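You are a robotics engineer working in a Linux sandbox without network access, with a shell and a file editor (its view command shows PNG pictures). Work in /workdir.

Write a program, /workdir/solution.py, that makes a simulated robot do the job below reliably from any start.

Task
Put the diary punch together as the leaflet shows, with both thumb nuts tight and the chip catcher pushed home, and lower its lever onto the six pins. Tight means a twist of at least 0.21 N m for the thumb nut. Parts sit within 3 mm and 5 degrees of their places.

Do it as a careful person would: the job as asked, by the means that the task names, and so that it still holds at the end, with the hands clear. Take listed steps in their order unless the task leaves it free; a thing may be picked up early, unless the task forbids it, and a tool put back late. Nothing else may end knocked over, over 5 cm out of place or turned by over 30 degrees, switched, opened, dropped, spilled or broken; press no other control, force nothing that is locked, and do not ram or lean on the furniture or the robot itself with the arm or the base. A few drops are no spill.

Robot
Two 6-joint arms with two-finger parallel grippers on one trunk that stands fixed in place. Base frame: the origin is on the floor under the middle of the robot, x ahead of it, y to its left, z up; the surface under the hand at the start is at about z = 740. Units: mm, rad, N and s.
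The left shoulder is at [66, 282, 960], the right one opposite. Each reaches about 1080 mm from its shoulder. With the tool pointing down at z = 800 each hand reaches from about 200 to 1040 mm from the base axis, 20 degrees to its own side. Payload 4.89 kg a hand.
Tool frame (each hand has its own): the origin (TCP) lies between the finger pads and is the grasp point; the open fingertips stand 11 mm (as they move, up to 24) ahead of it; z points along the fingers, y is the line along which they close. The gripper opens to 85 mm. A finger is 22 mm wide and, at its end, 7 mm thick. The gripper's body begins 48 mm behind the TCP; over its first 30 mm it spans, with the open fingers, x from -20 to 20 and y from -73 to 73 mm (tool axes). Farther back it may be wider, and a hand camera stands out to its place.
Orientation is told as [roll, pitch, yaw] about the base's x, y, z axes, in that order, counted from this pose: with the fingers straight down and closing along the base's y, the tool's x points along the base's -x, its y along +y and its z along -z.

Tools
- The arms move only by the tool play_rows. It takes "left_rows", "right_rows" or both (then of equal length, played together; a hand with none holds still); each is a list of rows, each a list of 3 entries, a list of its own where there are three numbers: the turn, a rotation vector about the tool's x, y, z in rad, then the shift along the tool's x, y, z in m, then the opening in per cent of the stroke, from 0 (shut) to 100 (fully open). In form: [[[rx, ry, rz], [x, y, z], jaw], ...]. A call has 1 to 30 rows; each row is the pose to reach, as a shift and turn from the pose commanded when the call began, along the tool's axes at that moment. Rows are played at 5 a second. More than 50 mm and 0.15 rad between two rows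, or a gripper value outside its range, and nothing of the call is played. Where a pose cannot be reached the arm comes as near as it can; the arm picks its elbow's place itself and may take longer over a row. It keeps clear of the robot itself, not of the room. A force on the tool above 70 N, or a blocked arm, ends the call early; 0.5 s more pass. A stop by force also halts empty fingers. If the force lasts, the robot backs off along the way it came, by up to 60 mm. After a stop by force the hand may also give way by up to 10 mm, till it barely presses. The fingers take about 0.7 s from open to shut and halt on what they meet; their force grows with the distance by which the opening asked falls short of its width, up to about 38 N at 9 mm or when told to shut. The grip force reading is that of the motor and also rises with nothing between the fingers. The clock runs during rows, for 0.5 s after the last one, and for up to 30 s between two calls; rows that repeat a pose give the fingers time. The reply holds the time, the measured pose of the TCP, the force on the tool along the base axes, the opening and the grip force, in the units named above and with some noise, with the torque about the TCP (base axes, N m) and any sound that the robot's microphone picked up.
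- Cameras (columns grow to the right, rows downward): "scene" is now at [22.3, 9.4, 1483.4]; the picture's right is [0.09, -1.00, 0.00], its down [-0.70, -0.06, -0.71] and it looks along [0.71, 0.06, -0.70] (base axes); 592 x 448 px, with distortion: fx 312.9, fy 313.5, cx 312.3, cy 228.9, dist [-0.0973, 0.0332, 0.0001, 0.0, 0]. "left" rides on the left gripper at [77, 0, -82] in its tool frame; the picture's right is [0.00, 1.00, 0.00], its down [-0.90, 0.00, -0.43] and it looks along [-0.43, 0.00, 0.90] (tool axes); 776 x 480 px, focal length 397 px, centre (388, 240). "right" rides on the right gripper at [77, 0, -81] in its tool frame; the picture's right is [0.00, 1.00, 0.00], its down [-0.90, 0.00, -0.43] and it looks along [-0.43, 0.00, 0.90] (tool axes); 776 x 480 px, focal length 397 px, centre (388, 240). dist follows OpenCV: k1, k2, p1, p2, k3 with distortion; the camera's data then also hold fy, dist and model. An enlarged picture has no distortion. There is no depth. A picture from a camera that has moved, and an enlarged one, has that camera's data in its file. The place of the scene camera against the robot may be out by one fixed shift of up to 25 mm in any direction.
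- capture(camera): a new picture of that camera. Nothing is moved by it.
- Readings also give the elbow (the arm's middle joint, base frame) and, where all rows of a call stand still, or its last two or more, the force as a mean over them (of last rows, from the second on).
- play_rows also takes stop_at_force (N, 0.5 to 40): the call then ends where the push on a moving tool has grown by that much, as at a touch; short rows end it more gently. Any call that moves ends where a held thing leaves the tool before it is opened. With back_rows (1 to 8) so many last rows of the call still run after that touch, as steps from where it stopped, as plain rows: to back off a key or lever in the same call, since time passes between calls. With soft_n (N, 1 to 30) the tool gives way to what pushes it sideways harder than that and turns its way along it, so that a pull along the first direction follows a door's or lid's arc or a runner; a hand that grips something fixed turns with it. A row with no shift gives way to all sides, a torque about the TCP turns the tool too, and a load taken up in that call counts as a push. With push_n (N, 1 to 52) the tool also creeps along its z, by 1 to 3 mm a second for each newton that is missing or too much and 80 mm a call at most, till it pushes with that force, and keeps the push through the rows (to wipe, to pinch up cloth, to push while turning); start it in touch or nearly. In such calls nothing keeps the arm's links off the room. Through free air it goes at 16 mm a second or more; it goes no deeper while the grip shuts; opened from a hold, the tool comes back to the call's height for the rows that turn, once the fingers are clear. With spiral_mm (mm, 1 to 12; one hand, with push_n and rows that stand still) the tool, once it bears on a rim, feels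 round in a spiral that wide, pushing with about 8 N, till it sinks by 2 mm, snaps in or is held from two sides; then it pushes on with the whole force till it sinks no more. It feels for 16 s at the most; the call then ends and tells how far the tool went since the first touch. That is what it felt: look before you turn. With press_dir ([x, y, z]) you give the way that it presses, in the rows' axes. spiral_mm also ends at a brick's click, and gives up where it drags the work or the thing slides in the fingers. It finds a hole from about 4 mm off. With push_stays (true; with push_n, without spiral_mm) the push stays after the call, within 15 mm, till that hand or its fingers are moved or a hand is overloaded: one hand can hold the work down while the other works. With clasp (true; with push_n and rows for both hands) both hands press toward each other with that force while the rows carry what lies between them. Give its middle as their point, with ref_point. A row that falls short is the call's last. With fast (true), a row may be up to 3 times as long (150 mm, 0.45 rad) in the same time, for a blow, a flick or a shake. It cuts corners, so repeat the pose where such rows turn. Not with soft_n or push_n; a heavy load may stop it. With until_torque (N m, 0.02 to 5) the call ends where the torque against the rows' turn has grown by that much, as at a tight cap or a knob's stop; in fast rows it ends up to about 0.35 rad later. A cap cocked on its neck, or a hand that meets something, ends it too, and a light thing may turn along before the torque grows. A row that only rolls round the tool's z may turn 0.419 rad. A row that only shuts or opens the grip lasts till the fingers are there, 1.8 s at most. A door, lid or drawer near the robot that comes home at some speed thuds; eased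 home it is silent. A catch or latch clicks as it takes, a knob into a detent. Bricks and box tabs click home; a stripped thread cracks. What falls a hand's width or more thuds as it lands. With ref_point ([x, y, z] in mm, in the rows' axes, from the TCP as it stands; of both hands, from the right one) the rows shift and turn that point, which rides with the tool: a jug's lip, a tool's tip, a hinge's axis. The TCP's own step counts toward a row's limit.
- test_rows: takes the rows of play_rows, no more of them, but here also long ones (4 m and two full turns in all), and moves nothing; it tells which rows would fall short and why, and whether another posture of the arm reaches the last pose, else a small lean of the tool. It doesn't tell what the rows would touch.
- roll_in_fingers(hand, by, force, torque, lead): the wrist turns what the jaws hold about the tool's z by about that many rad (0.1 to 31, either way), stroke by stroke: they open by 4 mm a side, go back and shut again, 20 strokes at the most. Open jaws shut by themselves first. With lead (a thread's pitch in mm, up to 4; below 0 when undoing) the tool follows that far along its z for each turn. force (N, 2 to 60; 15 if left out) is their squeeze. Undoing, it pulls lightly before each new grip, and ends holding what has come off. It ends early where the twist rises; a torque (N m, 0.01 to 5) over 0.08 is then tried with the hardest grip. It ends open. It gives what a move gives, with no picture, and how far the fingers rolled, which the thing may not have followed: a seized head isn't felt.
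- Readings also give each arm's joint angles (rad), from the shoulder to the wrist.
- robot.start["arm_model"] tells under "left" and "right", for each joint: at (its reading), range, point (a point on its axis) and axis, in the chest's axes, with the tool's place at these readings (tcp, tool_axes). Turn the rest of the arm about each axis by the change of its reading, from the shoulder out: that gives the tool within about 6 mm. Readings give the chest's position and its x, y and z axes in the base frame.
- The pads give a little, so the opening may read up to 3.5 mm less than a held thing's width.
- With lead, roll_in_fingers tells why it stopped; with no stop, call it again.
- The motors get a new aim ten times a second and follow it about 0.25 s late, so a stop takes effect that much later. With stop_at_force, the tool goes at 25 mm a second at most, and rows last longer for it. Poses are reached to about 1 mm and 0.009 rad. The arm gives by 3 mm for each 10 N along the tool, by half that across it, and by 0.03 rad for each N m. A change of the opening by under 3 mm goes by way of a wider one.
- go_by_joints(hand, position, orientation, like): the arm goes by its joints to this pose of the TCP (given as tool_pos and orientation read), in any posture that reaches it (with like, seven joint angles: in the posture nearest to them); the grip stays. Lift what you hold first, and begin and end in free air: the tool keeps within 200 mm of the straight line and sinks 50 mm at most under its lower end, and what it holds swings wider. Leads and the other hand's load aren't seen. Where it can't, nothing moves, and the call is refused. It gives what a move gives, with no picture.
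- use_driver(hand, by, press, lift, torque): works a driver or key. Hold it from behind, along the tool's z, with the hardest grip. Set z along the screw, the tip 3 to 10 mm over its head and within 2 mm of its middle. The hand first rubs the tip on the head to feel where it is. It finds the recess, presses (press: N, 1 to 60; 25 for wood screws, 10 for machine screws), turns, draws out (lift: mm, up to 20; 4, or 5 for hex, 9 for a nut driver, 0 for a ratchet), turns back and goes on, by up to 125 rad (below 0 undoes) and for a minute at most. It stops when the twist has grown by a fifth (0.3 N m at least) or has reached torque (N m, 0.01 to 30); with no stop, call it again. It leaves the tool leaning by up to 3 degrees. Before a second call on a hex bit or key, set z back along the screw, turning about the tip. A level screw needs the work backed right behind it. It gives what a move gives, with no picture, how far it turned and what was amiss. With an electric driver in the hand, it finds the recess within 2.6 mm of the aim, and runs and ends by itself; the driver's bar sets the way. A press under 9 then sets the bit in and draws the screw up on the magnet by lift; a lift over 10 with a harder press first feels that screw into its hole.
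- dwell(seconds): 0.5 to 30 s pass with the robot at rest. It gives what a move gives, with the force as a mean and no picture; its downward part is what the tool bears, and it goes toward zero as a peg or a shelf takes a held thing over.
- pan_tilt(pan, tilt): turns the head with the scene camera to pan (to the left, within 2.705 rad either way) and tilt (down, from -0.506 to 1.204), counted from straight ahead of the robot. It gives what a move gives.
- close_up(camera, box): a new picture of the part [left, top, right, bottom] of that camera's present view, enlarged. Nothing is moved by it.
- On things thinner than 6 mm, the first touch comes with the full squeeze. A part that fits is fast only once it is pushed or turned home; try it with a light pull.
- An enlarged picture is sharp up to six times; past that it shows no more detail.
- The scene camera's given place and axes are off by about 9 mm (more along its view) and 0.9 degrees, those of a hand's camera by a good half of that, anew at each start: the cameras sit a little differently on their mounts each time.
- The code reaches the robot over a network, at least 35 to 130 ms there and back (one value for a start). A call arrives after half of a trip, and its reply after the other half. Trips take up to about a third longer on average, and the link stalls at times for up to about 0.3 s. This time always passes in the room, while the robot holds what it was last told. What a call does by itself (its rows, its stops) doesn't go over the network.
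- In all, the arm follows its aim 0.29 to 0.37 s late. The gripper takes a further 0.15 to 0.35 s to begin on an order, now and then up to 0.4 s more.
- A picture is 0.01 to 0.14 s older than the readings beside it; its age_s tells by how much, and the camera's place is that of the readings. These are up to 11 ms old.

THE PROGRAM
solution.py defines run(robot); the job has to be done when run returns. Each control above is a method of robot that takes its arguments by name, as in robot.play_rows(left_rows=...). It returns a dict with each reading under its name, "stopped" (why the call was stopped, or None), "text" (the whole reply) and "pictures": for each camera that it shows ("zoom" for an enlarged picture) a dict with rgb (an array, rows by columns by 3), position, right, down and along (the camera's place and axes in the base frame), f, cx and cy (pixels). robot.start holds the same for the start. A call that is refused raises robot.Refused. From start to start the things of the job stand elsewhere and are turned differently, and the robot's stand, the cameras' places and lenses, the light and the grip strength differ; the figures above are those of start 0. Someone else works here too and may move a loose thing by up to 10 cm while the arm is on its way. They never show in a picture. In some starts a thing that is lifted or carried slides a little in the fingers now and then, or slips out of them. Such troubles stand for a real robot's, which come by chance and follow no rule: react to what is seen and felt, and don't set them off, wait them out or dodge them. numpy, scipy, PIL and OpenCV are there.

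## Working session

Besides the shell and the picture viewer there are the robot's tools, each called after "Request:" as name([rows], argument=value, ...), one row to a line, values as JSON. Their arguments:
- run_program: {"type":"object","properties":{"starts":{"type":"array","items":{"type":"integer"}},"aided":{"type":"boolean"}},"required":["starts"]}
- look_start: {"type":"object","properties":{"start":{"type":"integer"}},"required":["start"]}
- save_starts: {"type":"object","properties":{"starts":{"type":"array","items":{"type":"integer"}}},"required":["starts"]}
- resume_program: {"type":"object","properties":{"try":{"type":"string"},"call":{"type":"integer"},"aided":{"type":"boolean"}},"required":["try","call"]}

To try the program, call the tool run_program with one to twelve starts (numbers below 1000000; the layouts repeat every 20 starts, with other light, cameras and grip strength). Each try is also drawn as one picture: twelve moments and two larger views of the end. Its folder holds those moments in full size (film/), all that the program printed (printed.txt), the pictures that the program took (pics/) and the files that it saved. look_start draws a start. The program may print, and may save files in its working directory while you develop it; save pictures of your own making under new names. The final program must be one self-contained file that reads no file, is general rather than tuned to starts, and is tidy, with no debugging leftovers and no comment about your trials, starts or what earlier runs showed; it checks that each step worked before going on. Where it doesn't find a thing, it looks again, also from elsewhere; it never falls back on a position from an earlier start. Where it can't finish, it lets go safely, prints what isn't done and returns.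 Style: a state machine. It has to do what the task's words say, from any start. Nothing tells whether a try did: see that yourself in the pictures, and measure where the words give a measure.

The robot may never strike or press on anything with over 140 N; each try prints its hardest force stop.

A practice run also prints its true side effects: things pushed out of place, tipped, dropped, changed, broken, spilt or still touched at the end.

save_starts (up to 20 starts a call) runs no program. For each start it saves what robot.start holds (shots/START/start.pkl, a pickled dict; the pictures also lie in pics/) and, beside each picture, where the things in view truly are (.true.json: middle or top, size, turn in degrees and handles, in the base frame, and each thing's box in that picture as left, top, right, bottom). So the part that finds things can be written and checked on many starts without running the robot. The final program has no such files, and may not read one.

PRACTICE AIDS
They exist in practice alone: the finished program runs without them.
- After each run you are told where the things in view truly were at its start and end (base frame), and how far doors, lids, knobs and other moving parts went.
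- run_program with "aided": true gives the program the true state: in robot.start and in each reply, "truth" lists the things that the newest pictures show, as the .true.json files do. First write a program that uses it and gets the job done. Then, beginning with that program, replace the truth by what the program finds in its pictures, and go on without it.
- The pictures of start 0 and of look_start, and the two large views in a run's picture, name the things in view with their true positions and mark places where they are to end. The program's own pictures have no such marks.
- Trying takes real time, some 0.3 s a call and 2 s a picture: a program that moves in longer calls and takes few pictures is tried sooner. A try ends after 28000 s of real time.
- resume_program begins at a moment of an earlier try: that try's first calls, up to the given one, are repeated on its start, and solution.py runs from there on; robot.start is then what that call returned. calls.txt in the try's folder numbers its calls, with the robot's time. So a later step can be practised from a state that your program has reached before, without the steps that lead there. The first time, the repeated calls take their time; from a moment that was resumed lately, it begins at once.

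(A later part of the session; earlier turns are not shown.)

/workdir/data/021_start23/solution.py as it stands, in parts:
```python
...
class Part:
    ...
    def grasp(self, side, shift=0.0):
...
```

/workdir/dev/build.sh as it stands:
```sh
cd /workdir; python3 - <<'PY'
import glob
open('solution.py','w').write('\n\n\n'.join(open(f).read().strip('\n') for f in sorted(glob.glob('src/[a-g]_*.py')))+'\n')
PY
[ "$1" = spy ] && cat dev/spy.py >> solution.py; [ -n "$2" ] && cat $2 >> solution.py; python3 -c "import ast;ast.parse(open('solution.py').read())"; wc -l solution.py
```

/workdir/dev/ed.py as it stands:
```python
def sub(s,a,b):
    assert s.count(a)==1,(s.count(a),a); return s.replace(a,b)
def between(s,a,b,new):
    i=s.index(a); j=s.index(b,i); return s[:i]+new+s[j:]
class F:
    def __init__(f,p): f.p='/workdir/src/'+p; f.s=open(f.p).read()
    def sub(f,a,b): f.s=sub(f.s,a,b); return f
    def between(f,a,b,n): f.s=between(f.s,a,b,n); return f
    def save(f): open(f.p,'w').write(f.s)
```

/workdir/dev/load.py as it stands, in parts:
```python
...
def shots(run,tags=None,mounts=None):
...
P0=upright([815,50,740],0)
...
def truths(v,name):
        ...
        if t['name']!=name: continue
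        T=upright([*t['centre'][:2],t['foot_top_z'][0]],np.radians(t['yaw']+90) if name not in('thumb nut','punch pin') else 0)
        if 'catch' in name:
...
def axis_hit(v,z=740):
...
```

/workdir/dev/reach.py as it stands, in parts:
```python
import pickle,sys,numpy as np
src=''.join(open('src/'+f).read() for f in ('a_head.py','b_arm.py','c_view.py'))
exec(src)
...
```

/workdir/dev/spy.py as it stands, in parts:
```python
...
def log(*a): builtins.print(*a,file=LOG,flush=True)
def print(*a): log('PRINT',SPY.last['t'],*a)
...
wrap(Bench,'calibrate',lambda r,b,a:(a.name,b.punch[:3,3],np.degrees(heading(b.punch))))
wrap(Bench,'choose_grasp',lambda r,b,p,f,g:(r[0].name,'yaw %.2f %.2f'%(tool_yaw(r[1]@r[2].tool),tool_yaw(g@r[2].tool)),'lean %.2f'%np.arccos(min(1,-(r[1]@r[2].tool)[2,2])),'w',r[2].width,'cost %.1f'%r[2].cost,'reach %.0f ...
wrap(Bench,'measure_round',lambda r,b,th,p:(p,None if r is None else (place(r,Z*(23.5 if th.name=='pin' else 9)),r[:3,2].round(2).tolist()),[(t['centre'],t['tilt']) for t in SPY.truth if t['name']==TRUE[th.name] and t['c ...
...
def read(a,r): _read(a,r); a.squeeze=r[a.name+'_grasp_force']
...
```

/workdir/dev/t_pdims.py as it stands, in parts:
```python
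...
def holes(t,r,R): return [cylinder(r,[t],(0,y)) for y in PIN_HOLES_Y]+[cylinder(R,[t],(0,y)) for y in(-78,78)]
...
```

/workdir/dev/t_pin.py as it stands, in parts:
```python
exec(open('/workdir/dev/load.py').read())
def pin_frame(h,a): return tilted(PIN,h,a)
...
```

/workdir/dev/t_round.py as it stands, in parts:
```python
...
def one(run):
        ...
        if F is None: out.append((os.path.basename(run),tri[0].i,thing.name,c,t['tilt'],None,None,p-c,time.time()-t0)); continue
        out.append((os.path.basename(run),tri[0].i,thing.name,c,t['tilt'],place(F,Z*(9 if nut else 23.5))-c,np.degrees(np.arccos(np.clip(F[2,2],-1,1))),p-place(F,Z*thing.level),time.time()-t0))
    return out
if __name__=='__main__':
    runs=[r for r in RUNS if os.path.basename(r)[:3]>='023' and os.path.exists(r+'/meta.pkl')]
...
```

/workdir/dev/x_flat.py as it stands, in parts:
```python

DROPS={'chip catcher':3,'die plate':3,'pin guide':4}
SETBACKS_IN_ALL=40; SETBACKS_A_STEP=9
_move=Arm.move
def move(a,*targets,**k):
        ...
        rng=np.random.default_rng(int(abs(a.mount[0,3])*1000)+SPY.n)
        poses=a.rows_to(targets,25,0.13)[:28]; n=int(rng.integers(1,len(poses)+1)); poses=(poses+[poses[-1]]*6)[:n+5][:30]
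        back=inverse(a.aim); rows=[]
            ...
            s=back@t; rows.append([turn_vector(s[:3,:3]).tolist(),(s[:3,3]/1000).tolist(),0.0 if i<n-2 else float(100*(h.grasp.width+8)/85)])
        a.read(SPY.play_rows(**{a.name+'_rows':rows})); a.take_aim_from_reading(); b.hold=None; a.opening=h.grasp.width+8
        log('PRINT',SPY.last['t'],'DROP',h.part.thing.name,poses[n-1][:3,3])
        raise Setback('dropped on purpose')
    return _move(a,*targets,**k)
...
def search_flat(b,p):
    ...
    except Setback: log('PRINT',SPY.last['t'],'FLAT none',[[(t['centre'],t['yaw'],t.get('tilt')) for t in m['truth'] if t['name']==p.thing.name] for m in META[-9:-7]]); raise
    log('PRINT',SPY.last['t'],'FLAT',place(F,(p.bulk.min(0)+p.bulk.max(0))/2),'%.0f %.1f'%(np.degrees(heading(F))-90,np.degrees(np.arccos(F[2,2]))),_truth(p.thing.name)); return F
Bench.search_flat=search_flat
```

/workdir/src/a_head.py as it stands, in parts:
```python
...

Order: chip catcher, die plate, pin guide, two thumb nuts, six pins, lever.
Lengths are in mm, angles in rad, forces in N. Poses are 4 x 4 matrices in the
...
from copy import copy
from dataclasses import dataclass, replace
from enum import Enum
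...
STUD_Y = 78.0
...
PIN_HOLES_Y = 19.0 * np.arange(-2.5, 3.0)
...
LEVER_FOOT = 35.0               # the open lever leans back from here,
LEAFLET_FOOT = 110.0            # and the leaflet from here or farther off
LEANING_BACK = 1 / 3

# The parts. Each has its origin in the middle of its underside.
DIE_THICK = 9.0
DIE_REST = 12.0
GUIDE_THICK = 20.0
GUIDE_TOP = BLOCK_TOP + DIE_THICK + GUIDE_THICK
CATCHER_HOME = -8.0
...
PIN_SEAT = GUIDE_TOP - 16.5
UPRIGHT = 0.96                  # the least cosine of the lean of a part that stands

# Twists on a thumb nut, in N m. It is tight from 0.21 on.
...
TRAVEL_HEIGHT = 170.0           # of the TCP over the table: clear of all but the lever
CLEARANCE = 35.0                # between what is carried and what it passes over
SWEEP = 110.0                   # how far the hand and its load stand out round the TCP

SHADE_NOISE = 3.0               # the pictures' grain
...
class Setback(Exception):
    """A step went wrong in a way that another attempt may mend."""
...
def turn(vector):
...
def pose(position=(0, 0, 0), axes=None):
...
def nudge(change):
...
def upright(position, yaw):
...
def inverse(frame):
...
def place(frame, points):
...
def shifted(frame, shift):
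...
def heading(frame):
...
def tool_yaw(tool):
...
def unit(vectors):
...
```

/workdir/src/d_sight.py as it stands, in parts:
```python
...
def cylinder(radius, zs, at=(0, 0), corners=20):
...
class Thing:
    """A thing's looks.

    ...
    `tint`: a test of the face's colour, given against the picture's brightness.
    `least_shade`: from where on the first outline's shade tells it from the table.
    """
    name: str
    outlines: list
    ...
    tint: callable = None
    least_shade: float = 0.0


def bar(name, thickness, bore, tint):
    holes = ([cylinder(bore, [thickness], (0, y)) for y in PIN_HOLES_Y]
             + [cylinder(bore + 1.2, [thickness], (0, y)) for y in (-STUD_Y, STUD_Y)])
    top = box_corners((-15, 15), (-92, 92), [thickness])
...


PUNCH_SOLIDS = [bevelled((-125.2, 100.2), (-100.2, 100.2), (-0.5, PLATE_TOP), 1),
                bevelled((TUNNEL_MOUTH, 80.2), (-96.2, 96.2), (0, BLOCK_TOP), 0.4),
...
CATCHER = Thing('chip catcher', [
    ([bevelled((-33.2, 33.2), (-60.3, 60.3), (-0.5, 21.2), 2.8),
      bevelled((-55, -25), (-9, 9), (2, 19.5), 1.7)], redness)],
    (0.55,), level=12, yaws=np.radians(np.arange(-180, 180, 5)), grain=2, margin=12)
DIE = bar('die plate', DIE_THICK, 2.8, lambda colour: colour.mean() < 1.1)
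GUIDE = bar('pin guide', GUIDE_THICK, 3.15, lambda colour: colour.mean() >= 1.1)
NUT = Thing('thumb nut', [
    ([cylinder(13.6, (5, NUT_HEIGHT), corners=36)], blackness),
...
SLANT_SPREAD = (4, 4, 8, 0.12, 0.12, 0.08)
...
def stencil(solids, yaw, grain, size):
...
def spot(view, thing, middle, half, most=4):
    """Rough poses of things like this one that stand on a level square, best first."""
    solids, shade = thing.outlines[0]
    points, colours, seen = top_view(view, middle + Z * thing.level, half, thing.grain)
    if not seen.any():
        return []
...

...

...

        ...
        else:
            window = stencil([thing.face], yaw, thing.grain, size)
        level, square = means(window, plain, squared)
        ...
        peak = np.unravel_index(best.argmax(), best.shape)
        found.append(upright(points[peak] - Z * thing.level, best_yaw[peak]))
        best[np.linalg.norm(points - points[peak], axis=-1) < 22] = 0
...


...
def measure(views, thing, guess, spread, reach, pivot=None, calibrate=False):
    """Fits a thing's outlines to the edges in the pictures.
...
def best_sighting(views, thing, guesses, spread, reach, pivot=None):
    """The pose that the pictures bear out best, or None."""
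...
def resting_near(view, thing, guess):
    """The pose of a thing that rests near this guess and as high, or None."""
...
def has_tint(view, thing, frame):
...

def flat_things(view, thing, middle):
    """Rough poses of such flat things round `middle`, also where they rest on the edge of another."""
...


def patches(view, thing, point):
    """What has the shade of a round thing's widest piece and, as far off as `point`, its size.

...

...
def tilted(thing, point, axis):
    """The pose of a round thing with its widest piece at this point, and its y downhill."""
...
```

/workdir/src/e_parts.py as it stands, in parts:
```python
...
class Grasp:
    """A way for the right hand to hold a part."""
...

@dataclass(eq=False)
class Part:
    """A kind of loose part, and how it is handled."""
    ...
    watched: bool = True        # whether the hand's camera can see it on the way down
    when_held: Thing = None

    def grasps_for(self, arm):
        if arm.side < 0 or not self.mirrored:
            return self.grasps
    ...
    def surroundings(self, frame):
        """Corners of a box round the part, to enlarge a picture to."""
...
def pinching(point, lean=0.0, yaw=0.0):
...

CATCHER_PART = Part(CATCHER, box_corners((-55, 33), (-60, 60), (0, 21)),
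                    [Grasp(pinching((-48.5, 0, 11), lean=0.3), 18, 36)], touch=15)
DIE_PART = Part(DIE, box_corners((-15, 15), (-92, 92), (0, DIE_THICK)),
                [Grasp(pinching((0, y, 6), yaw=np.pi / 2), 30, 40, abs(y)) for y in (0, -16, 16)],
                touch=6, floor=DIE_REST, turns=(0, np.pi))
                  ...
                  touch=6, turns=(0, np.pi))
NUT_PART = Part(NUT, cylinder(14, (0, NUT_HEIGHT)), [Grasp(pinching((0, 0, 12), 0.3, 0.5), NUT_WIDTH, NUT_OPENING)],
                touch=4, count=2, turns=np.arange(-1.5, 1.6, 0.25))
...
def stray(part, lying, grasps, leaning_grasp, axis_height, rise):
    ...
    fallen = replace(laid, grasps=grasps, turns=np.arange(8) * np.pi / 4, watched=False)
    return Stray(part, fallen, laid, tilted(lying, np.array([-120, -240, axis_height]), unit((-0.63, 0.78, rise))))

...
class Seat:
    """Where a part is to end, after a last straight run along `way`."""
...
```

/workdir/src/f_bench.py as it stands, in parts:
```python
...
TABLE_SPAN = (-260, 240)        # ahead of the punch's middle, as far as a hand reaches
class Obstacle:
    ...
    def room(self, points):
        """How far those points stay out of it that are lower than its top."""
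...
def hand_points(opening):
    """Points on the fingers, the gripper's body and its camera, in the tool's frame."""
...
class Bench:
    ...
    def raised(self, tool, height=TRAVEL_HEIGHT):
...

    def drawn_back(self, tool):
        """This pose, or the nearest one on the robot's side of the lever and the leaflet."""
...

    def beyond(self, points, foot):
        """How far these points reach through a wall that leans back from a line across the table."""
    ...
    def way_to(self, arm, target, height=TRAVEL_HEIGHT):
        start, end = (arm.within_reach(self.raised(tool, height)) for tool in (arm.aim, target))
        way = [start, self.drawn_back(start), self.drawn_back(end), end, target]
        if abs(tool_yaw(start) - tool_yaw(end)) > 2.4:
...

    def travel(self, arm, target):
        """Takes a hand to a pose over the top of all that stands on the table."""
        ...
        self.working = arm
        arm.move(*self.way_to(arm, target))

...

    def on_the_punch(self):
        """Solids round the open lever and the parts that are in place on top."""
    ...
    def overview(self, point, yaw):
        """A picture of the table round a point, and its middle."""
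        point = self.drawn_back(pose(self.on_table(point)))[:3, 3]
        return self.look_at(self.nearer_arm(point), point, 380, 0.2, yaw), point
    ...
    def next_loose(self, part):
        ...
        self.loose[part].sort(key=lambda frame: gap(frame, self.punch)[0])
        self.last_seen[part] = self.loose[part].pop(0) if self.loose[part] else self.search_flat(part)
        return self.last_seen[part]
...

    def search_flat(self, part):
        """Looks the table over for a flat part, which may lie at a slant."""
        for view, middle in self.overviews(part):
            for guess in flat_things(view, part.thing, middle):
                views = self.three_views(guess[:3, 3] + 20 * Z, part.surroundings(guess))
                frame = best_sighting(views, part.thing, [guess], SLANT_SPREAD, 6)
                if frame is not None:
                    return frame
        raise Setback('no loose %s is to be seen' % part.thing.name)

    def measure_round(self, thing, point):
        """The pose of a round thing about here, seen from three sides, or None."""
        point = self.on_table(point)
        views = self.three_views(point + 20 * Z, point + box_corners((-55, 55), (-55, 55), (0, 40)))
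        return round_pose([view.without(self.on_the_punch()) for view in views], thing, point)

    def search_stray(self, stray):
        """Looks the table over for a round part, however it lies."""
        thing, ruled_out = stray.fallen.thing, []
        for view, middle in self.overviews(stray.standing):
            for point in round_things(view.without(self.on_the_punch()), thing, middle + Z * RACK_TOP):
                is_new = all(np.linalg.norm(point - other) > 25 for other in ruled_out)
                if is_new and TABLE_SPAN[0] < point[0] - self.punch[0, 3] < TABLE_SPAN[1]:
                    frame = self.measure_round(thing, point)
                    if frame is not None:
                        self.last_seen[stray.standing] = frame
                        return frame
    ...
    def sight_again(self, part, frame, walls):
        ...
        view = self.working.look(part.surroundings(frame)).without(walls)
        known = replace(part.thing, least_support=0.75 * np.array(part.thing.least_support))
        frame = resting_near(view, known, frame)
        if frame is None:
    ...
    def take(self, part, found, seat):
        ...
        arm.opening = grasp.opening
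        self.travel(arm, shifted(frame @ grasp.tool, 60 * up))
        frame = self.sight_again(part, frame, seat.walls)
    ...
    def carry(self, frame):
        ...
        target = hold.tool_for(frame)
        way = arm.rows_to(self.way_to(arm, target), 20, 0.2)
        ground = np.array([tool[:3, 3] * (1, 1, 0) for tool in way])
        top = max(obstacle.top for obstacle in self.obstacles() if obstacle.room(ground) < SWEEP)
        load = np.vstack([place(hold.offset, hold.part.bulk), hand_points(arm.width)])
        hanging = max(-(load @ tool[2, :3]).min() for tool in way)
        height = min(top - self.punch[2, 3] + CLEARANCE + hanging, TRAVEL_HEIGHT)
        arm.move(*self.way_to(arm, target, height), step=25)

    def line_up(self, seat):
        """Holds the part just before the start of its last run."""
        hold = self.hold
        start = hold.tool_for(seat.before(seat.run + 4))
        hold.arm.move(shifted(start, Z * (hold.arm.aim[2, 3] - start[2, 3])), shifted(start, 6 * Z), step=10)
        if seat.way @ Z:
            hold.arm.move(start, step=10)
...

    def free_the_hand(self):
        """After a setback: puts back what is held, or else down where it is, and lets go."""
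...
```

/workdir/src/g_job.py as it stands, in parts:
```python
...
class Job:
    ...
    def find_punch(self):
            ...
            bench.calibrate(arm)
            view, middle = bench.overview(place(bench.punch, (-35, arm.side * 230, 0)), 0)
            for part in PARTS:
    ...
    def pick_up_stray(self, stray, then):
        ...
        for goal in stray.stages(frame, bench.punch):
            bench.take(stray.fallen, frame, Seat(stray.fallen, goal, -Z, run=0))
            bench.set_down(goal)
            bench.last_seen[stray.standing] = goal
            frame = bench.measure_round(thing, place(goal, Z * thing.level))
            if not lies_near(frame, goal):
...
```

View /tmp/m.png

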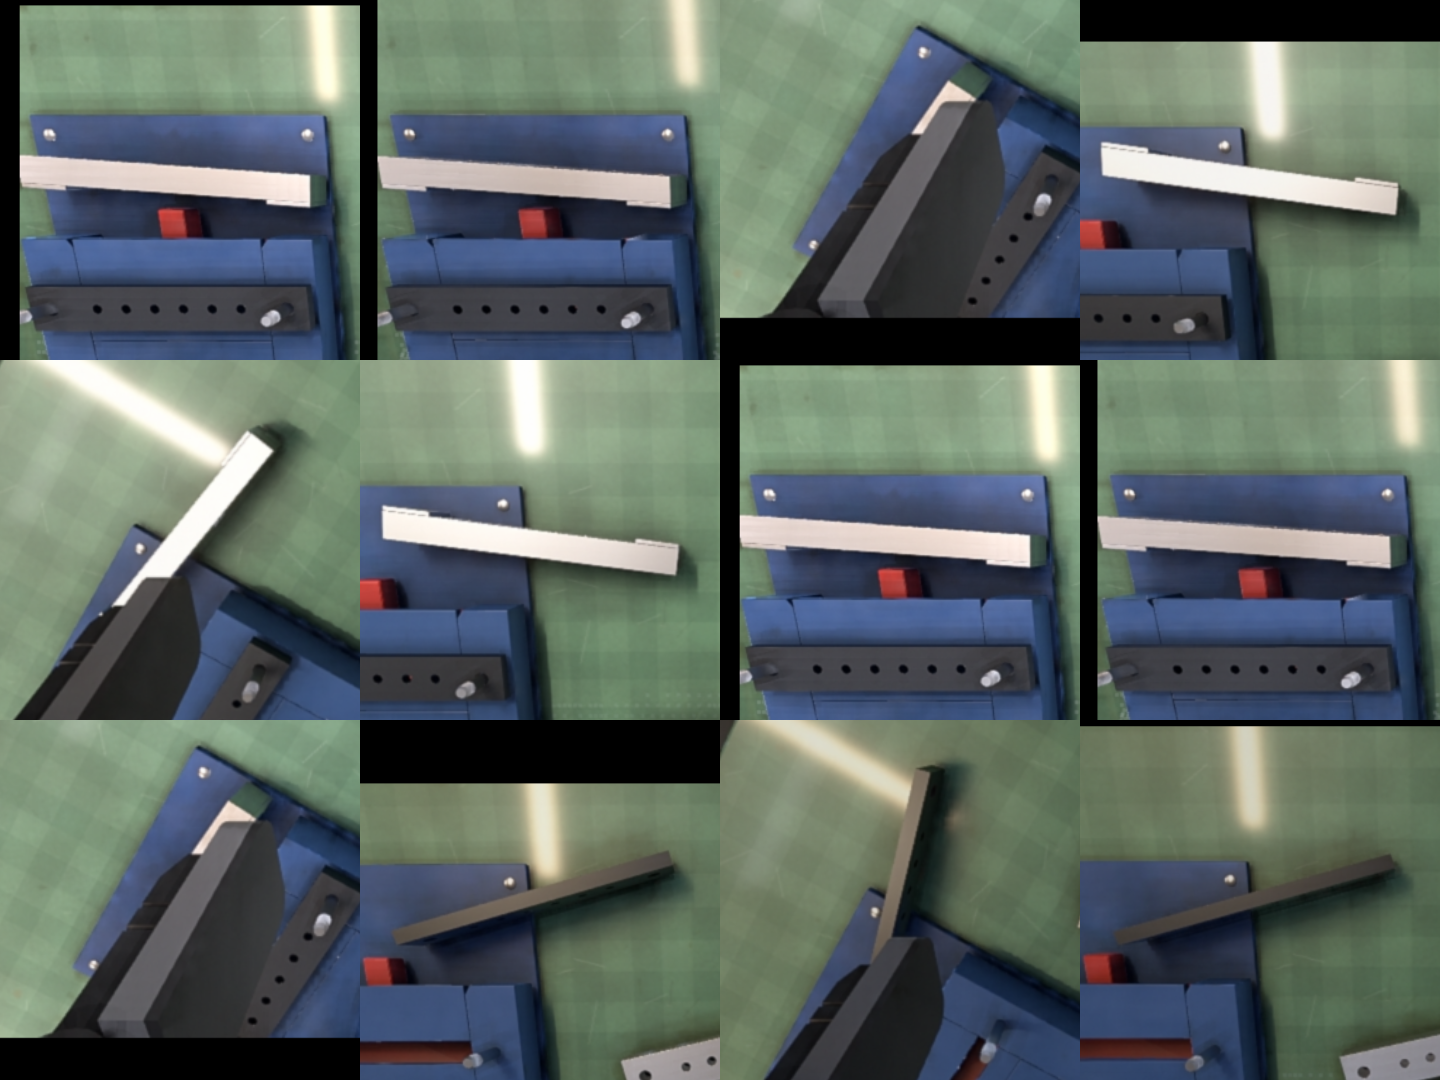

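```bash
cd /workdir && python3 - <<'PY'
exec(open('dev/ed.py').read())
f=F('a_head.py')
f.sub("""CLEARANCE = 35.0                # between what is carried and what it passes over
SWEEP = 110.0                   # how far the hand and its load stand out round the TCP
""","""CLEARANCE = 22.0                # between what is carried and what it passes
""")
f.sub("""LEAFLET_FOOT = 110.0            # and the leaflet from here or farther off
LEANING_BACK = 1 / 3
""","""LEAFLET_FOOT = 110.0            # and the leaflet from here or farther off
LEANING_BACK = 1 / 3
LEVER_BERTH = 120.0             # to either side: nearer than this a hand keeps in front of the lever
""")
f.sub("""DIE_THICK = 9.0
""","""BAR_SIDES = (-15.0, 15.0)       # of the die plate and the pin guide
BAR_ENDS = (-92.0, 92.0)
DIE_THICK = 9.0
""").sub("""GUIDE_TOP = ""","""GUIDE_FOOT = 3.0
GUIDE_TOP = """)
f.save()
f=F('d_sight.py')
f.sub("""    `least_shade`: from where on the first outline's shade tells it from the table.
""","""    `least_shade`: from where on the first outline's shade tells it from the table.
    `rest`: its pose on a level floor, if it does not stand on its underside.
""").sub("""    least_shade: float = 0.0
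""","""    least_shade: float = 0.0
    rest: np.ndarray = field(default_factory=pose)

    def roughly(self):
        return replace(self, least_support=0.75 * np.array(self.least_support))
""")
f.between("def bar(name","PUNCH_SOLIDS =",'''def holes(bore, level, at_studs):
    return ([cylinder(bore, [level], (0, y)) for y in PIN_HOLES_Y]
            + [cylinder(bore + 1.2, [at_studs], (0, y)) for y in (-STUD_Y, STUD_Y)])


def bar(name, thickness, bore, tint):
    top = box_corners(BAR_SIDES, BAR_ENDS, [thickness])
    face = box_corners((-11, -8, 8, 11), np.linspace(-87, 87, 13), [thickness])
    return Thing(name, [(holes(bore, thickness, thickness), darkness), ([top], any_colour)], (0.3, 0.6),
                 level=thickness, yaws=np.radians(np.arange(-90, 90, 2)), grain=1.25, face=face, tint=tint)


def tipped_bar(thickness, tipping):
    """The pose of a bar that has been tipped by this turn vector, and touches a level floor."""
    about_middle = pose(axes=turn(tipping)) @ pose(-Z * thickness / 2)
    return shifted(about_middle, -Z * place(about_middle, box_corners(BAR_SIDES, BAR_ENDS, (0, thickness)))[:, 2].min())


def on_its_side(thing, solids, shade):
    face = box_corners([BAR_SIDES[1]], np.linspace(-87, 87, 13), [thing.level / 2])
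    return replace(thing, outlines=[(solids, shade)], least_support=(0.7,), level=np.ptp(BAR_SIDES), margin=8,
                   face=face, rest=tipped_bar(thing.level, -Y * np.pi / 2))


def guide_face(xs, soles, arch):
    """Three flat pieces: a face of the pin guide that shows its two feet."""
    return [box_corners(xs, ys, zs) for ys, zs in (((-92, -63), soles), ((-64, 64), arch), ((63, 92), soles))]


''')
f.sub("""NUT = Thing('thumb nut'""","""DIE_ON_EDGE = on_its_side(DIE, [box_corners(BAR_SIDES, BAR_ENDS, (0, DIE_THICK))], darkness)
GUIDE_ON_SIDE = on_its_side(GUIDE, guide_face(BAR_SIDES[1:], (0, GUIDE_THICK), (GUIDE_FOOT, GUIDE_THICK)), lightness)
GUIDE_ON_BACK = replace(GUIDE, rest=tipped_bar(GUIDE_THICK, Y * np.pi), outlines=[
    (holes(3.15, GUIDE_FOOT, 0), darkness), (guide_face(BAR_SIDES, [0], [GUIDE_FOOT]), any_colour)])
NUT = Thing('thumb nut'""")
f.sub("""    solids, shade = thing.outlines[0]
    points, colours, seen = top_view""","""    solids, shade = thing.outlines[0]
    solids = [place(thing.rest, solid) for solid in solids]
    points, colours, seen = top_view""")
f.sub("window = stencil([thing.face], yaw","window = stencil([place(thing.rest, thing.face)], yaw")
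f.sub("best_yaw[peak]))","best_yaw[peak]) @ thing.rest)")
f.between("def flat_things(","def patches(",'''def flat_things(view, looks, middle):
    """Rough poses of the floor under things with these looks. They may lie on the edge of another."""
    slants = [pose(axes=turn(0.25 * way)) for way in (0 * X, X, -X, Y, -Y)]
    for thing, height in product(looks, (0, 20, 40)):
        for guess in spot(view, thing, middle + Z * height, 260, 2):
            if has_tint(view, thing, guess):
                floor = guess @ inverse(thing.rest)
                guesses = [floor @ slant @ thing.rest for slant in slants]
                frame = best_sighting([view], thing.roughly(), guesses, SLANT_SPREAD, 7, floor)
                if frame is not None:
                    yield frame @ inverse(thing.rest)


def flat_pose(views, looks, floor):
    """The pose of what lies about here, by the look that the pictures bear out best, or None."""
    sightings = [measure(views, thing, floor @ upright((0, 0, 0), yaw) @ thing.rest, SLANT_SPREAD, 6, floor)
                 for thing in looks for yaw in (0, np.pi)]
    best = max(filter(None, sightings), key=lambda sighting: np.mean(sighting.support), default=None)
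    return best.frame if best else None


''')
f.save()
F('a_head.py').sub("import dataclass, replace","import dataclass, field, replace").save()
PY
cat > dev/t_flat.py <<'EOF'
exec(open('/workdir/dev/load.py').read())
from multiprocessing import Pool
LOOKS={'die plate':[DIE,DIE_ON_EDGE],'pin guide':[GUIDE,GUIDE_ON_SIDE,GUIDE_ON_BACK]}
def one(run):
    out=[]; vs=shots(run,['GUIDE search_flat','DIE search_flat']); seen=set()
    for i,v in enumerate(vs):
        name='die plate' if v.tag.startswith('DIE') else 'pin guide'
        t=[t for t in v.truth if t['name']==name]
        if not t: continue
        t=t[0]; key=(tuple(t['centre']),'overview' in v.tag)
        if 'overview' in v.tag:
            if 30<t['tilt']<120 and sum(k==key for k in seen if False)<2 and (key,0) not in seen:
                seen.add((key,0)); t0=time.time()
                fl=list(flat_things(v,LOOKS[name][:2],axis_hit(v)))
                out.append('%s OV %s %s %s -> %s %.0fs'%(run[-8:],name,t['centre'],t['tilt'],[(f[:3,3].round().tolist(),round(np.degrees(heading(f))-90)) for f in fl],time.time()-t0))
        elif key not in seen and 'overview' not in vs[i+2].tag:
            seen.add(key); tri=vs[i:i+3]
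            floor=upright([*t['centre'][:2],t['foot_top_z'][0]],np.radians(t['yaw']+90))@nudge([1,1,-1,0,0,0.01])
            r=[]
            for th in LOOKS[name]:
                for yaw in (0,np.pi):
                    s=measure(tri,th,floor@upright((0,0,0),yaw)@th.rest,SLANT_SPREAD,6,floor); r.append(np.round(s.support,2).tolist())
            out.append('%s 3V %s %s %s %s'%(run[-8:],name,t['centre'],t['tilt'],r[::2] if t['tilt']<30 or t['tilt']>120 else r))
    return out
if __name__=='__main__':
    for o in Pool(8).map(one,sorted(glob.glob('/workdir/data/%s_*'%sys.argv[1]))): print('\n'.join(o).replace('.0,',',').replace('.0]',']'))
EOF
nproc; OMP_NUM_THREADS=1 python3 dev/t_flat.py 030 | cut -c1-260
```

```text
2
0_start0 3V die plate [841, 289, 744] 0 [[0.91, 0.69], [0.33]]
0_start1 3V die plate [784, 50, 780] 0 [[0.91, 0.98], [0.15]]
0_start1 3V die plate [778, 52, 780] 0 [[0.88, 0.98], [0.21]]
0_start1 3V die plate [785, 48, 780] 0 [[0.91, 0.97], [0.15]]
0_start1 3V die plate [786, 48, 780] 0 [[0.92, 0.96], [0.14]]
0_start1 3V pin guide [802, 386, 750] 0 [[0.98, 1], [0.39], [0.72, 0.87]]
0_start1 3V pin guide [700, 71, 756] 180 [[0.81, 0.82], [0.37], [0.93, 0.98]]
0_start1 3V pin guide [711, 82, 756] 180 [[0.86, 0.77], [0.37], [0.96, 0.98]]
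0_start1 OV pin guide [713, 52, 761] 90 -> [([715, 51, 749], -94), ([715, 27, 749], -94), ([714, 53, 758], -92), ([710, 24, 759], -92), ([707, 46, 773], -97), ([706, 62, 777], -94)] 21s
_start11 3V die plate [787, 70, 780] 0 [[0.91, 0.96], [0.15]]
_start11 3V die plate [790, 45, 780] 0 [[0.89, 0.95], [0.13]]
_start11 3V die plate [780, 50, 780] 0 [[0.89, 0.92], [0.14]]
_start11 OV pin guide [733, 55, 761] 90 -> [([734, 57, 751], -94), ([733, 63, 758], -94), ([735, 85, 761], -94), ([731, 67, 766], -93), ([729, 101, 773], -93)] 26s
_start12 3V die plate [774, 47, 780] 0 [[0.87, 0.96], [0.22]]
_start12 3V die plate [783, 48, 780] 0 [[0.86, 0.95], [0.19]]
_start12 3V die plate [786, 47, 780] 0 [[0.9, 0.98], [0.17]]
_start12 3V pin guide [809, 243, 750] 0 [[0.98, 1], [0.32], [0.79, 0.73]]
_start12 3V pin guide [715, 97, 756] 180 [[0.84, 0.81], [0.39], [0.94, 0.96]]
_start12 3V pin guide [639, 48, 750] 180 [[0.85, 0.83], [0.38], [0.96, 0.96]]
_start12 3V pin guide [635, 49, 750] 180 [[0.82, 0.79], [0.24], [0.92, 0.95]]
0_start2 3V die plate [891, 289, 756] 0 [[0.89, 0.95], [0.45]]
0_start2 3V die plate [805, 171, 777] 8 [[0.83, 0.82], [0.08]]
0_start2 3V die plate [793, 72, 780] 0 [[0.89, 0.92], [0.12]]
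0_start2 3V pin guide [813, 293, 750] 0 [[0.97, 1], [0.37], [0.73, 0.83]]
0_start2 OV pin guide [726, 165, 760] 90 -> [([729, 166, 749], -97), ([726, 140, 751], -97), ([727, 170, 758], -97), ([727, 144, 758], -97), ([723, 170, 772], -98), ([720, 148, 771], -98)] 23s
0_start3 3V die plate [890, 285, 756] 0 [[0.94, 0.88], [0.41]]
0_start3 3V die plate [819, 256, 744] 0 [[0.89, 0.73], [0.16]]
0_start4 3V die plate [892, 289, 756] 0 [[0.91, 0.93], [0.29]]
0_start4 OV die plate [716, 162, 760] 91 -> [([719, 165, 748], -75), ([841, 311, 745], -77), ([728, 178, 758], -80), ([830, 311, 760], -77), ([732, 173, 777], -76)] 28s
0_start5 OV die plate [835, 287, 754] 46 -> [([840, 290, 739], -86), ([783, 339, 741], -90), ([834, 296, 762], -86), ([781, 348, 760], -90), ([823, 300, 776], -90), ([779, 340, 779], -89)] 31s
```

```bash
cd /workdir && python3 - <<'PY'
exec(open('dev/ed.py').read())
f=F('e_parts.py')
f.sub("""    when_held: Thing = None

""","""    when_held: Thing = None
    other_looks: tuple = ()     # when it has rolled over

""")
f.between("DIE_PART = Part(","NUT_PART = Part(",'''DIE_PART = Part(DIE, bar_bulk(DIE_THICK),
                [Grasp(pinching((0, y, 6), yaw=np.pi / 2), 30, 40, 2.5 * abs(y)) for y in (0, -16, 16)],
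                touch=6, floor=DIE_REST, turns=(0, np.pi), other_looks=(DIE_ON_EDGE,))
GUIDE_PART = Part(GUIDE, bar_bulk(GUIDE_THICK),
                  [Grasp(pinching((0, y, z), yaw=np.pi / 2), 30, 40, 2.5 * abs(y) + z)
                   for y in (0, -16, 16) for z in (10, 18.5)],
                  touch=6, turns=(0, np.pi), other_looks=(GUIDE_ON_SIDE, GUIDE_ON_BACK))
''')
f.sub("""CATCHER_PART = Part(CATCHER, box_corners((-55, 33), (-60, 60), (0, 21)),""",'''def bar_bulk(thickness):
    return box_corners(BAR_SIDES, np.linspace(*BAR_ENDS, 9), (0, thickness))


CATCHER_PART = Part(CATCHER, box_corners((-55, -11, 33), np.linspace(-60, 60, 5), (0, 21)),''')
f.sub('''@dataclass(eq=False)
class Stray:''','''def righting(part, frame):
    """How a bar that has rolled over is put right: steps of a way to hold it and a pose to let it go in.

    From its side it is tipped so far that it settles on its underside. From its back
    it is stood on end, and taken again by the other face.
    """
    thickness = part.thing.level
    middle = Z * (thickness + GUIDE_FOOT * (part is GUIDE_PART)) / 2

    def step(roll, above, lean, width, tipping):
        grasps = [Grasp(pose(middle, turn(Y * roll)) @ pinching((0, y, above), lean, np.pi / 2), width, width + 10, abs(y))
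                  for y in (0, -20, 20)]
        held = replace(part, grasps=grasps, mirrored=False, watched=False)
        return held, pose(BAR_PLACE) @ tipped_bar(thickness, tipping)

    if frame[2, 2] > -0.7:
        return [step(np.pi / 2, 10, 0, 2 * (thickness - middle[2]), -0.7 * Y)]
    return [step(np.pi, 4, np.pi / 4, 30, X * np.pi / 2), step(0, 2, np.pi / 4, 30, 0 * X)]


@dataclass(eq=False)
class Stray:''')
f.sub("""tilted(lying, np.array([-120, -240, axis_height]), unit(""","""tilted(lying, ROUND_PLACE + Z * axis_height, unit(""")
f.save()
F('a_head.py').sub("""LEVER_BERTH = 120.0 ""","""ROUND_PLACE = np.array([-120.0, -240.0, 0.0])   # free table, to lay round parts on
BAR_PLACE = np.array([-125.0, 230.0, 0.0])      # and bars, once the chip catcher is in
LEVER_BERTH = 120.0 """).save()
f=F('f_bench.py')
f.between("    def drawn_back(","    def beyond(",'''    def corner(self, tool, other):
        """The way between two poses keeps in front of the lever from here on, if the first lies behind it."""
        if self.punch is None or tool[0, 3] <= self.punch[0, 3]:
            return tool
        ahead, aside, _ = tool[:3, 3] - self.punch[:3, 3]
        nearest = np.sign(aside) * min(abs(aside), LEVER_BERTH)
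        passing = np.median([aside, nearest, other[1, 3] - self.punch[1, 3]])
        return shifted(tool, (-ahead, passing - aside, 0))

''')
f.sub("way = [start, self.drawn_back(start), self.drawn_back(end), end, target]","way = [start, self.corner(start, end), self.corner(end, start), end, target]")
f.sub("point = self.drawn_back(pose(self.on_table(point)))[:3, 3]","point = self.on_table((min(point[0], self.punch[0, 3]), point[1]))")
f.sub("def travel(self, arm, target):","def travel(self, arm, target, height=TRAVEL_HEIGHT):").sub("arm.move(*self.way_to(arm, target))","arm.move(*self.way_to(arm, target, height))")
f.sub("self.loose[part].pop(0) if self.loose[part] else self.search_flat(part)","self.loose[part].pop(0) if self.loose[part] else self.recover_flat(part)")
f.between("    def search_flat(","    def measure_round",'''    def search_flat(self, part):
        """Looks the table over for a flat part, which may lie at a slant or have rolled over."""
        looks = (part.thing, *part.other_looks)
        for view, middle in self.overviews(part):
            for floor in flat_things(view, looks, middle):
                if self.is_in_reach(floor[:3, 3]):
                    views = self.three_views(floor[:3, 3] + 20 * Z, part.surroundings(floor))
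                    frame = flat_pose(views, looks, floor)
                    if frame is not None:
                        self.last_seen[part] = frame
                        return frame
        raise Setback('no loose %s is to be seen' % part.thing.name)

    def recover_flat(self, part):
        """Finds a flat part, and turns it the right way up if it is not."""
        frame = self.search_flat(part)
        if frame[2, 2] < RIGHT_WAY_UP:
            for held, goal in righting(part, frame):
                frame = self.shift(held, frame, self.punch @ goal)
            self.last_seen[part] = frame
            frame = self.search_flat(part)
        if frame[2, 2] < RIGHT_WAY_UP:
            raise Setback('the %s has not come the right way up' % part.thing.name)
        return frame

''')
f.sub("""                if is_new and TABLE_SPAN[0] < point[0] - self.punch[0, 3] < TABLE_SPAN[1]:""","""                if is_new and self.is_in_reach(point):""")
f.sub("""    def on_the_punch(self):""","""    def is_in_reach(self, point):
        return TABLE_SPAN[0] < point[0] - self.punch[0, 3] < TABLE_SPAN[1]

    def on_the_punch(self):""")
f.sub("""        known = replace(part.thing, least_support=0.75 * np.array(part.thing.least_support))
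        frame = resting_near(view, known, frame)""","""        frame = resting_near(view, part.thing.roughly(), frame)""")
f.sub("""        self.travel(arm, shifted(frame @ grasp.tool, 60 * up))""","""        top = place(frame, part.bulk)[:, 2].max() - self.punch[2, 3]
        self.travel(arm, shifted(frame @ grasp.tool, 60 * up), max(TRAVEL_HEIGHT, top + 55))""")
f.between("""        way = arm.rows_to(self.way_to(arm, target), 20, 0.2)""","    def line_up",'''        load = np.vstack([place(hold.offset, hold.part.bulk), hand_points(arm.width)])
        obstacles = [obstacle for obstacle in self.obstacles() if obstacle.top < self.punch[2, 3] + TRAVEL_HEIGHT]
        for height in np.linspace(50, TRAVEL_HEIGHT, 13):
            way = self.way_to(arm, target, height)
            swept = np.vstack([place(tool, load) for tool in arm.rows_to(way[:-1], 12, 0.1)])
            swept = swept[len(load) * (len(arm.rows_to(way[:1], 12, 0.1)) - 1):]
            if min(obstacle.room(swept - CLEARANCE * Z) for obstacle in obstacles) > CLEARANCE:
                break
        arm.move(*way, step=25)

''')
f.sub('''    def free_the_hand(self):''','''    def shift(self, part, frame, goal):
        """Takes a part from one pose and puts it down in another, which it gives."""
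        self.take(part, frame, Seat(part, goal, -Z, run=0))
        self.set_down(goal)
        return goal

    def free_the_hand(self):''')
f.save()
F('a_head.py').sub("""UPRIGHT = 0.96                  # the least cosine of the lean of a part that stands
""","""UPRIGHT = 0.96                  # the least cosine of the lean of a round part that stands
RIGHT_WAY_UP = 0.8              # and of a flat one that can be taken as it lies
""").save()
F('g_job.py').sub("""            bench.take(stray.fallen, frame, Seat(stray.fallen, goal, -Z, run=0))
            bench.set_down(goal)
            bench.last_seen[stray.standing] = goal
""","""            bench.last_seen[stray.standing] = bench.shift(stray.fallen, frame, goal)
""").save()
PY
cat > /tmp/t.py <<'EOF'
exec(open('/workdir/dev/load.py').read())
class R: start=pickle.load(open(glob.glob('/workdir/shots/*/start.pkl')[0],'rb'))
b=Bench(R); b.punch=P0
def rep(part,frame):
    for held,goal in righting(part,frame):
        goal=P0@goal
        arm,fr,g=b.choose_grasp(held,frame,goal)
        print('  ',arm.name,'w',g.width,g.cost,[('pos',(T@g.tool)[:3,3].round(),'z',(T@g.tool)[:3,2],'yaw %.2f'%tool_yaw(T@g.tool),'reach %.0f'%arm.spare_reach(b.raised(T@g.tool)),'low',place(T@g.tool,hand_points(g.opening))[:,2].min().round(1)) for T in (fr,goal)])
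        frame=goal
for yaw in (0,0.4,np.pi,np.pi-0.4):
    for part,look in ((DIE_PART,DIE_ON_EDGE),(GUIDE_PART,GUIDE_ON_SIDE),(GUIDE_PART,GUIDE_ON_BACK)):
        print(yaw,look.name); rep(part,upright((720,60,746),yaw)@look.rest)
EOF
python3 /tmp/t.py | sed -E "s/array//g; s/np.float64//g; s/'//g; s/ +/ /g"
```

```text
0 die plate
 left w 9.0 0 [(pos, ([720., 60., 790.]), z, ([ 0., 0., -1.]), yaw 1.57, reach 149, low, (765.7)), (pos, ([712., 280., 772.]), z, ([-0.76, 0. , -0.64]), yaw 1.57, reach 22, low, (742.7))]
0 pin guide
 left w 17.0 0 [(pos, ([718., 60., 790.]), z, ([ 0., 0., -1.]), yaw 1.57, reach 151, low, (766.1)), (pos, ([711., 280., 777.]), z, ([-0.76, 0. , -0.64]), yaw 1.57, reach 23, low, (745.3))]
0 pin guide
 right w 30 0 [(pos, ([720., 47., 772.]), z, ([ 0. , 0.71, -0.71]), yaw 1.57, reach 196, low, (748.3)), (pos, ([690., 296., 819.]), z, ([-0. , -0.71, 0.71]), yaw 1.57, reach -354, low, (695.5))]
 left w 30 0 [(pos, ([690., 263., 845.]), z, ([-0. , 0.71, -0.71]), yaw -1.57, reach 198, low, (821.8)), (pos, ([690., 267., 767.]), z, ([ 0. , 0.71, -0.71]), yaw 1.57, reach 200, low, (743.3))]
0.4 die plate
 left w 9.0 0 [(pos, ([720., 60., 790.]), z, ([ 0., 0., -1.]), yaw 1.97, reach 149, low, (765.7)), (pos, ([712., 280., 772.]), z, ([-0.76, 0. , -0.64]), yaw 1.57, reach 22, low, (742.7))]
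0.4 pin guide
 left w 17.0 0 [(pos, ([719., 59., 790.]), z, ([ 0., 0., -1.]), yaw 1.97, reach 150, low, (766.1)), (pos, ([711., 280., 777.]), z, ([-0.76, 0. , -0.64]), yaw 1.57, reach 23, low, (745.3))]
0.4 pin guide
 right w 30 0 [(pos, ([725., 48., 772.]), z, ([-0.28, 0.65, -0.71]), yaw 1.97, reach 118, low, (748.3)), (pos, ([690., 296., 819.]), z, ([-0. , -0.71, 0.71]), yaw 1.57, reach -354, low, (695.5))]
 left w 30 0 [(pos, ([690., 263., 845.]), z, ([-0. , 0.71, -0.71]), yaw -1.57, reach 198, low, (821.8)), (pos, ([690., 267., 767.]), z, ([ 0. , 0.71, -0.71]), yaw 1.57, reach 200, low, (743.3))]
3.141592653589793 die plate
 left w 9.0 0 [(pos, ([720., 60., 790.]), z, ([ 0., 0., -1.]), yaw -1.57, reach 149, low, (765.7)), (pos, ([712., 280., 772.]), z, ([-0.76, 0. , -0.64]), yaw 1.57, reach 22, low, (742.7))]
3.141592653589793 pin guide
 left w 17.0 0 [(pos, ([722., 60., 790.]), z, ([ 0., 0., -1.]), yaw -1.57, reach 148, low, (766.1)), (pos, ([711., 280., 777.]), z, ([-0.76, 0. , -0.64]), yaw 1.57, reach 23, low, (745.3))]
3.141592653589793 pin guide
 right w 30 0 [(pos, ([720., 73., 772.]), z, ([-0. , -0.71, -0.71]), yaw -1.57, reach -42, low, (748.3)), (pos, ([690., 296., 819.]), z, ([-0. , -0.71, 0.71]), yaw 1.57, reach -354, low, (695.5))]
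 left w 30 0 [(pos, ([690., 263., 845.]), z, ([-0. , 0.71, -0.71]), yaw -1.57, reach 198, low, (821.8)), (pos, ([690., 267., 767.]), z, ([ 0. , 0.71, -0.71]), yaw 1.57, reach 200, low, (743.3))]
2.741592653589793 die plate
 left w 9.0 0 [(pos, ([720., 60., 790.]), z, ([ 0., 0., -1.]), yaw -1.97, reach 149, low, (765.7)), (pos, ([712., 280., 772.]), z, ([-0.76, 0. , -0.64]), yaw 1.57, reach 22, low, (742.7))]
2.741592653589793 pin guide
 left w 17.0 0 [(pos, ([721., 59., 790.]), z, ([ 0., 0., -1.]), yaw -1.97, reach 148, low, (766.1)), (pos, ([711., 280., 777.]), z, ([-0.76, 0. , -0.64]), yaw 1.57, reach 23, low, (745.3))]
2.741592653589793 pin guide
 right w 30 0 [(pos, ([725., 72., 772.]), z, ([-0.28, -0.65, -0.71]), yaw -1.97, reach -95, low, (748.3)), (pos, ([690., 296., 819.]), z, ([-0. , -0.71, 0.71]), yaw 1.57, reach -354, low, (695.5))]
 left w 30 0 [(pos, ([690., 263., 845.]), z, ([-0. , 0.71, -0.71]), yaw -1.57, reach 198, low, (821.8)), (pos, ([690., 267., 767.]), z, ([ 0. , 0.71, -0.71]), yaw 1.57, reach 200, low, (743.3))]
```

```bash
cd /workdir && python3 - <<'PY'
exec(open('dev/ed.py').read())
f=F('e_parts.py')
f.sub("return held, pose(BAR_PLACE) @ tipped_bar(thickness, tipping)","return held, upright(BAR_PLACE, np.pi) @ tipped_bar(thickness, tipping)")
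f.sub("30, X * np.pi / 2), step(0","30, -X * np.pi / 2), step(0")
f.save()
PY
sed -i 's/(0,0.4,np.pi,np.pi-0.4)/(0.4,np.pi)/' /tmp/t.py; python3 /tmp/t.py | sed -E "s/array//g; s/np.float64//g; s/'//g; s/ +/ /g"
python3 - <<'PY'
s=open('/workdir/dev/x_flat.py').read()
s=s.replace("DROPS={'chip catcher':3,'die plate':3,'pin guide':4}","DROPS={'chip catcher':1,'die plate':4,'pin guide':5}")
s=s.replace("poses=a.rows_to(targets,25,0.13)[:28]; n=int(rng.integers(1,len(poses)+1))","poses=a.rows_to(targets,25,0.13)[:28]; n=int(rng.integers(min(2,len(poses)),len(poses)+1))")
s=s.replace("        a.read(SPY.play_rows","        a.read(SPY.play_rows").replace("raise Setback('dropped on purpose')","SPY.job.setbacks_in_a_row=0; raise Setback('dropped on purpose')")
s=s.replace("SETBACKS_A_STEP=9","SETBACKS_A_STEP=5")
s=s.replace("np.degrees(np.arccos(F[2,2]))","np.degrees(np.arccos(np.clip(F[2,2],-1,1)))")
open('/workdir/dev/x_flat.py','w').write(s)
PY
cat > dev/flat.sh <<'EOF'
for d in "$@"; do echo "== $d"; grep -E "PRINT|CRASH|Error|stop:" $d/log.txt | grep -v "on purpose" | sed -E 's/Setback in "[^"]*": //; s/^ *PRINT //; s/ +/ /g; s/\.0\b//g; s/([0-9])\.[0-9]*/\1/g; s/stopped in row//; s/chip catcher/cat/; s/die plate/die/; s/pin guide/guide/; s/[][(),]//g' | awk '{k=$0; sub(/^[^ ]+ /,"",k); if (!(k in s)) print; s[k]=1}' | cut -c1-75 | tr '\n' '|'; echo; done
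EOF
sh dev/build.sh spy dev/x_flat.py
```

```text
0.4 die plate
 left w 9.0 0 [(pos, ([720., 60., 790.]), z, ([ 0., 0., -1.]), yaw 1.97, reach 149, low, (765.7)), (pos, ([668., 280., 772.]), z, ([ 0.76, -0. , -0.64]), yaw -1.57, reach 456, low, (742.7))]
0.4 pin guide
 left w 17.0 0 [(pos, ([719., 59., 790.]), z, ([ 0., 0., -1.]), yaw 1.97, reach 150, low, (766.1)), (pos, ([669., 280., 777.]), z, ([ 0.76, -0. , -0.64]), yaw -1.57, reach 455, low, (745.3))]
0.4 pin guide
 left w 30 0 [(pos, ([715., 72., 772.]), z, ([ 0.28, -0.65, -0.71]), yaw -1.17, reach 298, low, (748.3)), (pos, ([690., 296., 845.]), z, ([ 0. , -0.71, -0.71]), yaw 1.57, reach 275, low, (821.8))]
 left w 30 0 [(pos, ([690., 263., 845.]), z, ([-0. , 0.71, -0.71]), yaw -1.57, reach 198, low, (821.8)), (pos, ([690., 293., 767.]), z, ([-0. , -0.71, -0.71]), yaw -1.57, reach 276, low, (743.3))]
3.141592653589793 die plate
 left w 9.0 0 [(pos, ([720., 60., 790.]), z, ([ 0., 0., -1.]), yaw -1.57, reach 149, low, (765.7)), (pos, ([668., 280., 772.]), z, ([ 0.76, -0. , -0.64]), yaw -1.57, reach 456, low, (742.7))]
3.141592653589793 pin guide
 left w 17.0 0 [(pos, ([722., 60., 790.]), z, ([ 0., 0., -1.]), yaw -1.57, reach 148, low, (766.1)), (pos, ([669., 280., 777.]), z, ([ 0.76, -0. , -0.64]), yaw -1.57, reach 455, low, (745.3))]
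3.141592653589793 pin guide
 left w 30 0 [(pos, ([720., 47., 772.]), z, ([ 0. , 0.71, -0.71]), yaw 1.57, reach 43, low, (748.3)), (pos, ([690., 296., 845.]), z, ([ 0. , -0.71, -0.71]), yaw 1.57, reach 275, low, (821.8))]
 left w 30 0 [(pos, ([690., 263., 845.]), z, ([-0. , 0.71, -0.71]), yaw -1.57, reach 198, low, (821.8)), (pos, ([690., 293., 767.]), z, ([-0. , -0.71, -0.71]), yaw -1.57, reach 276, low, (743.3))]
1820 solution.py
```

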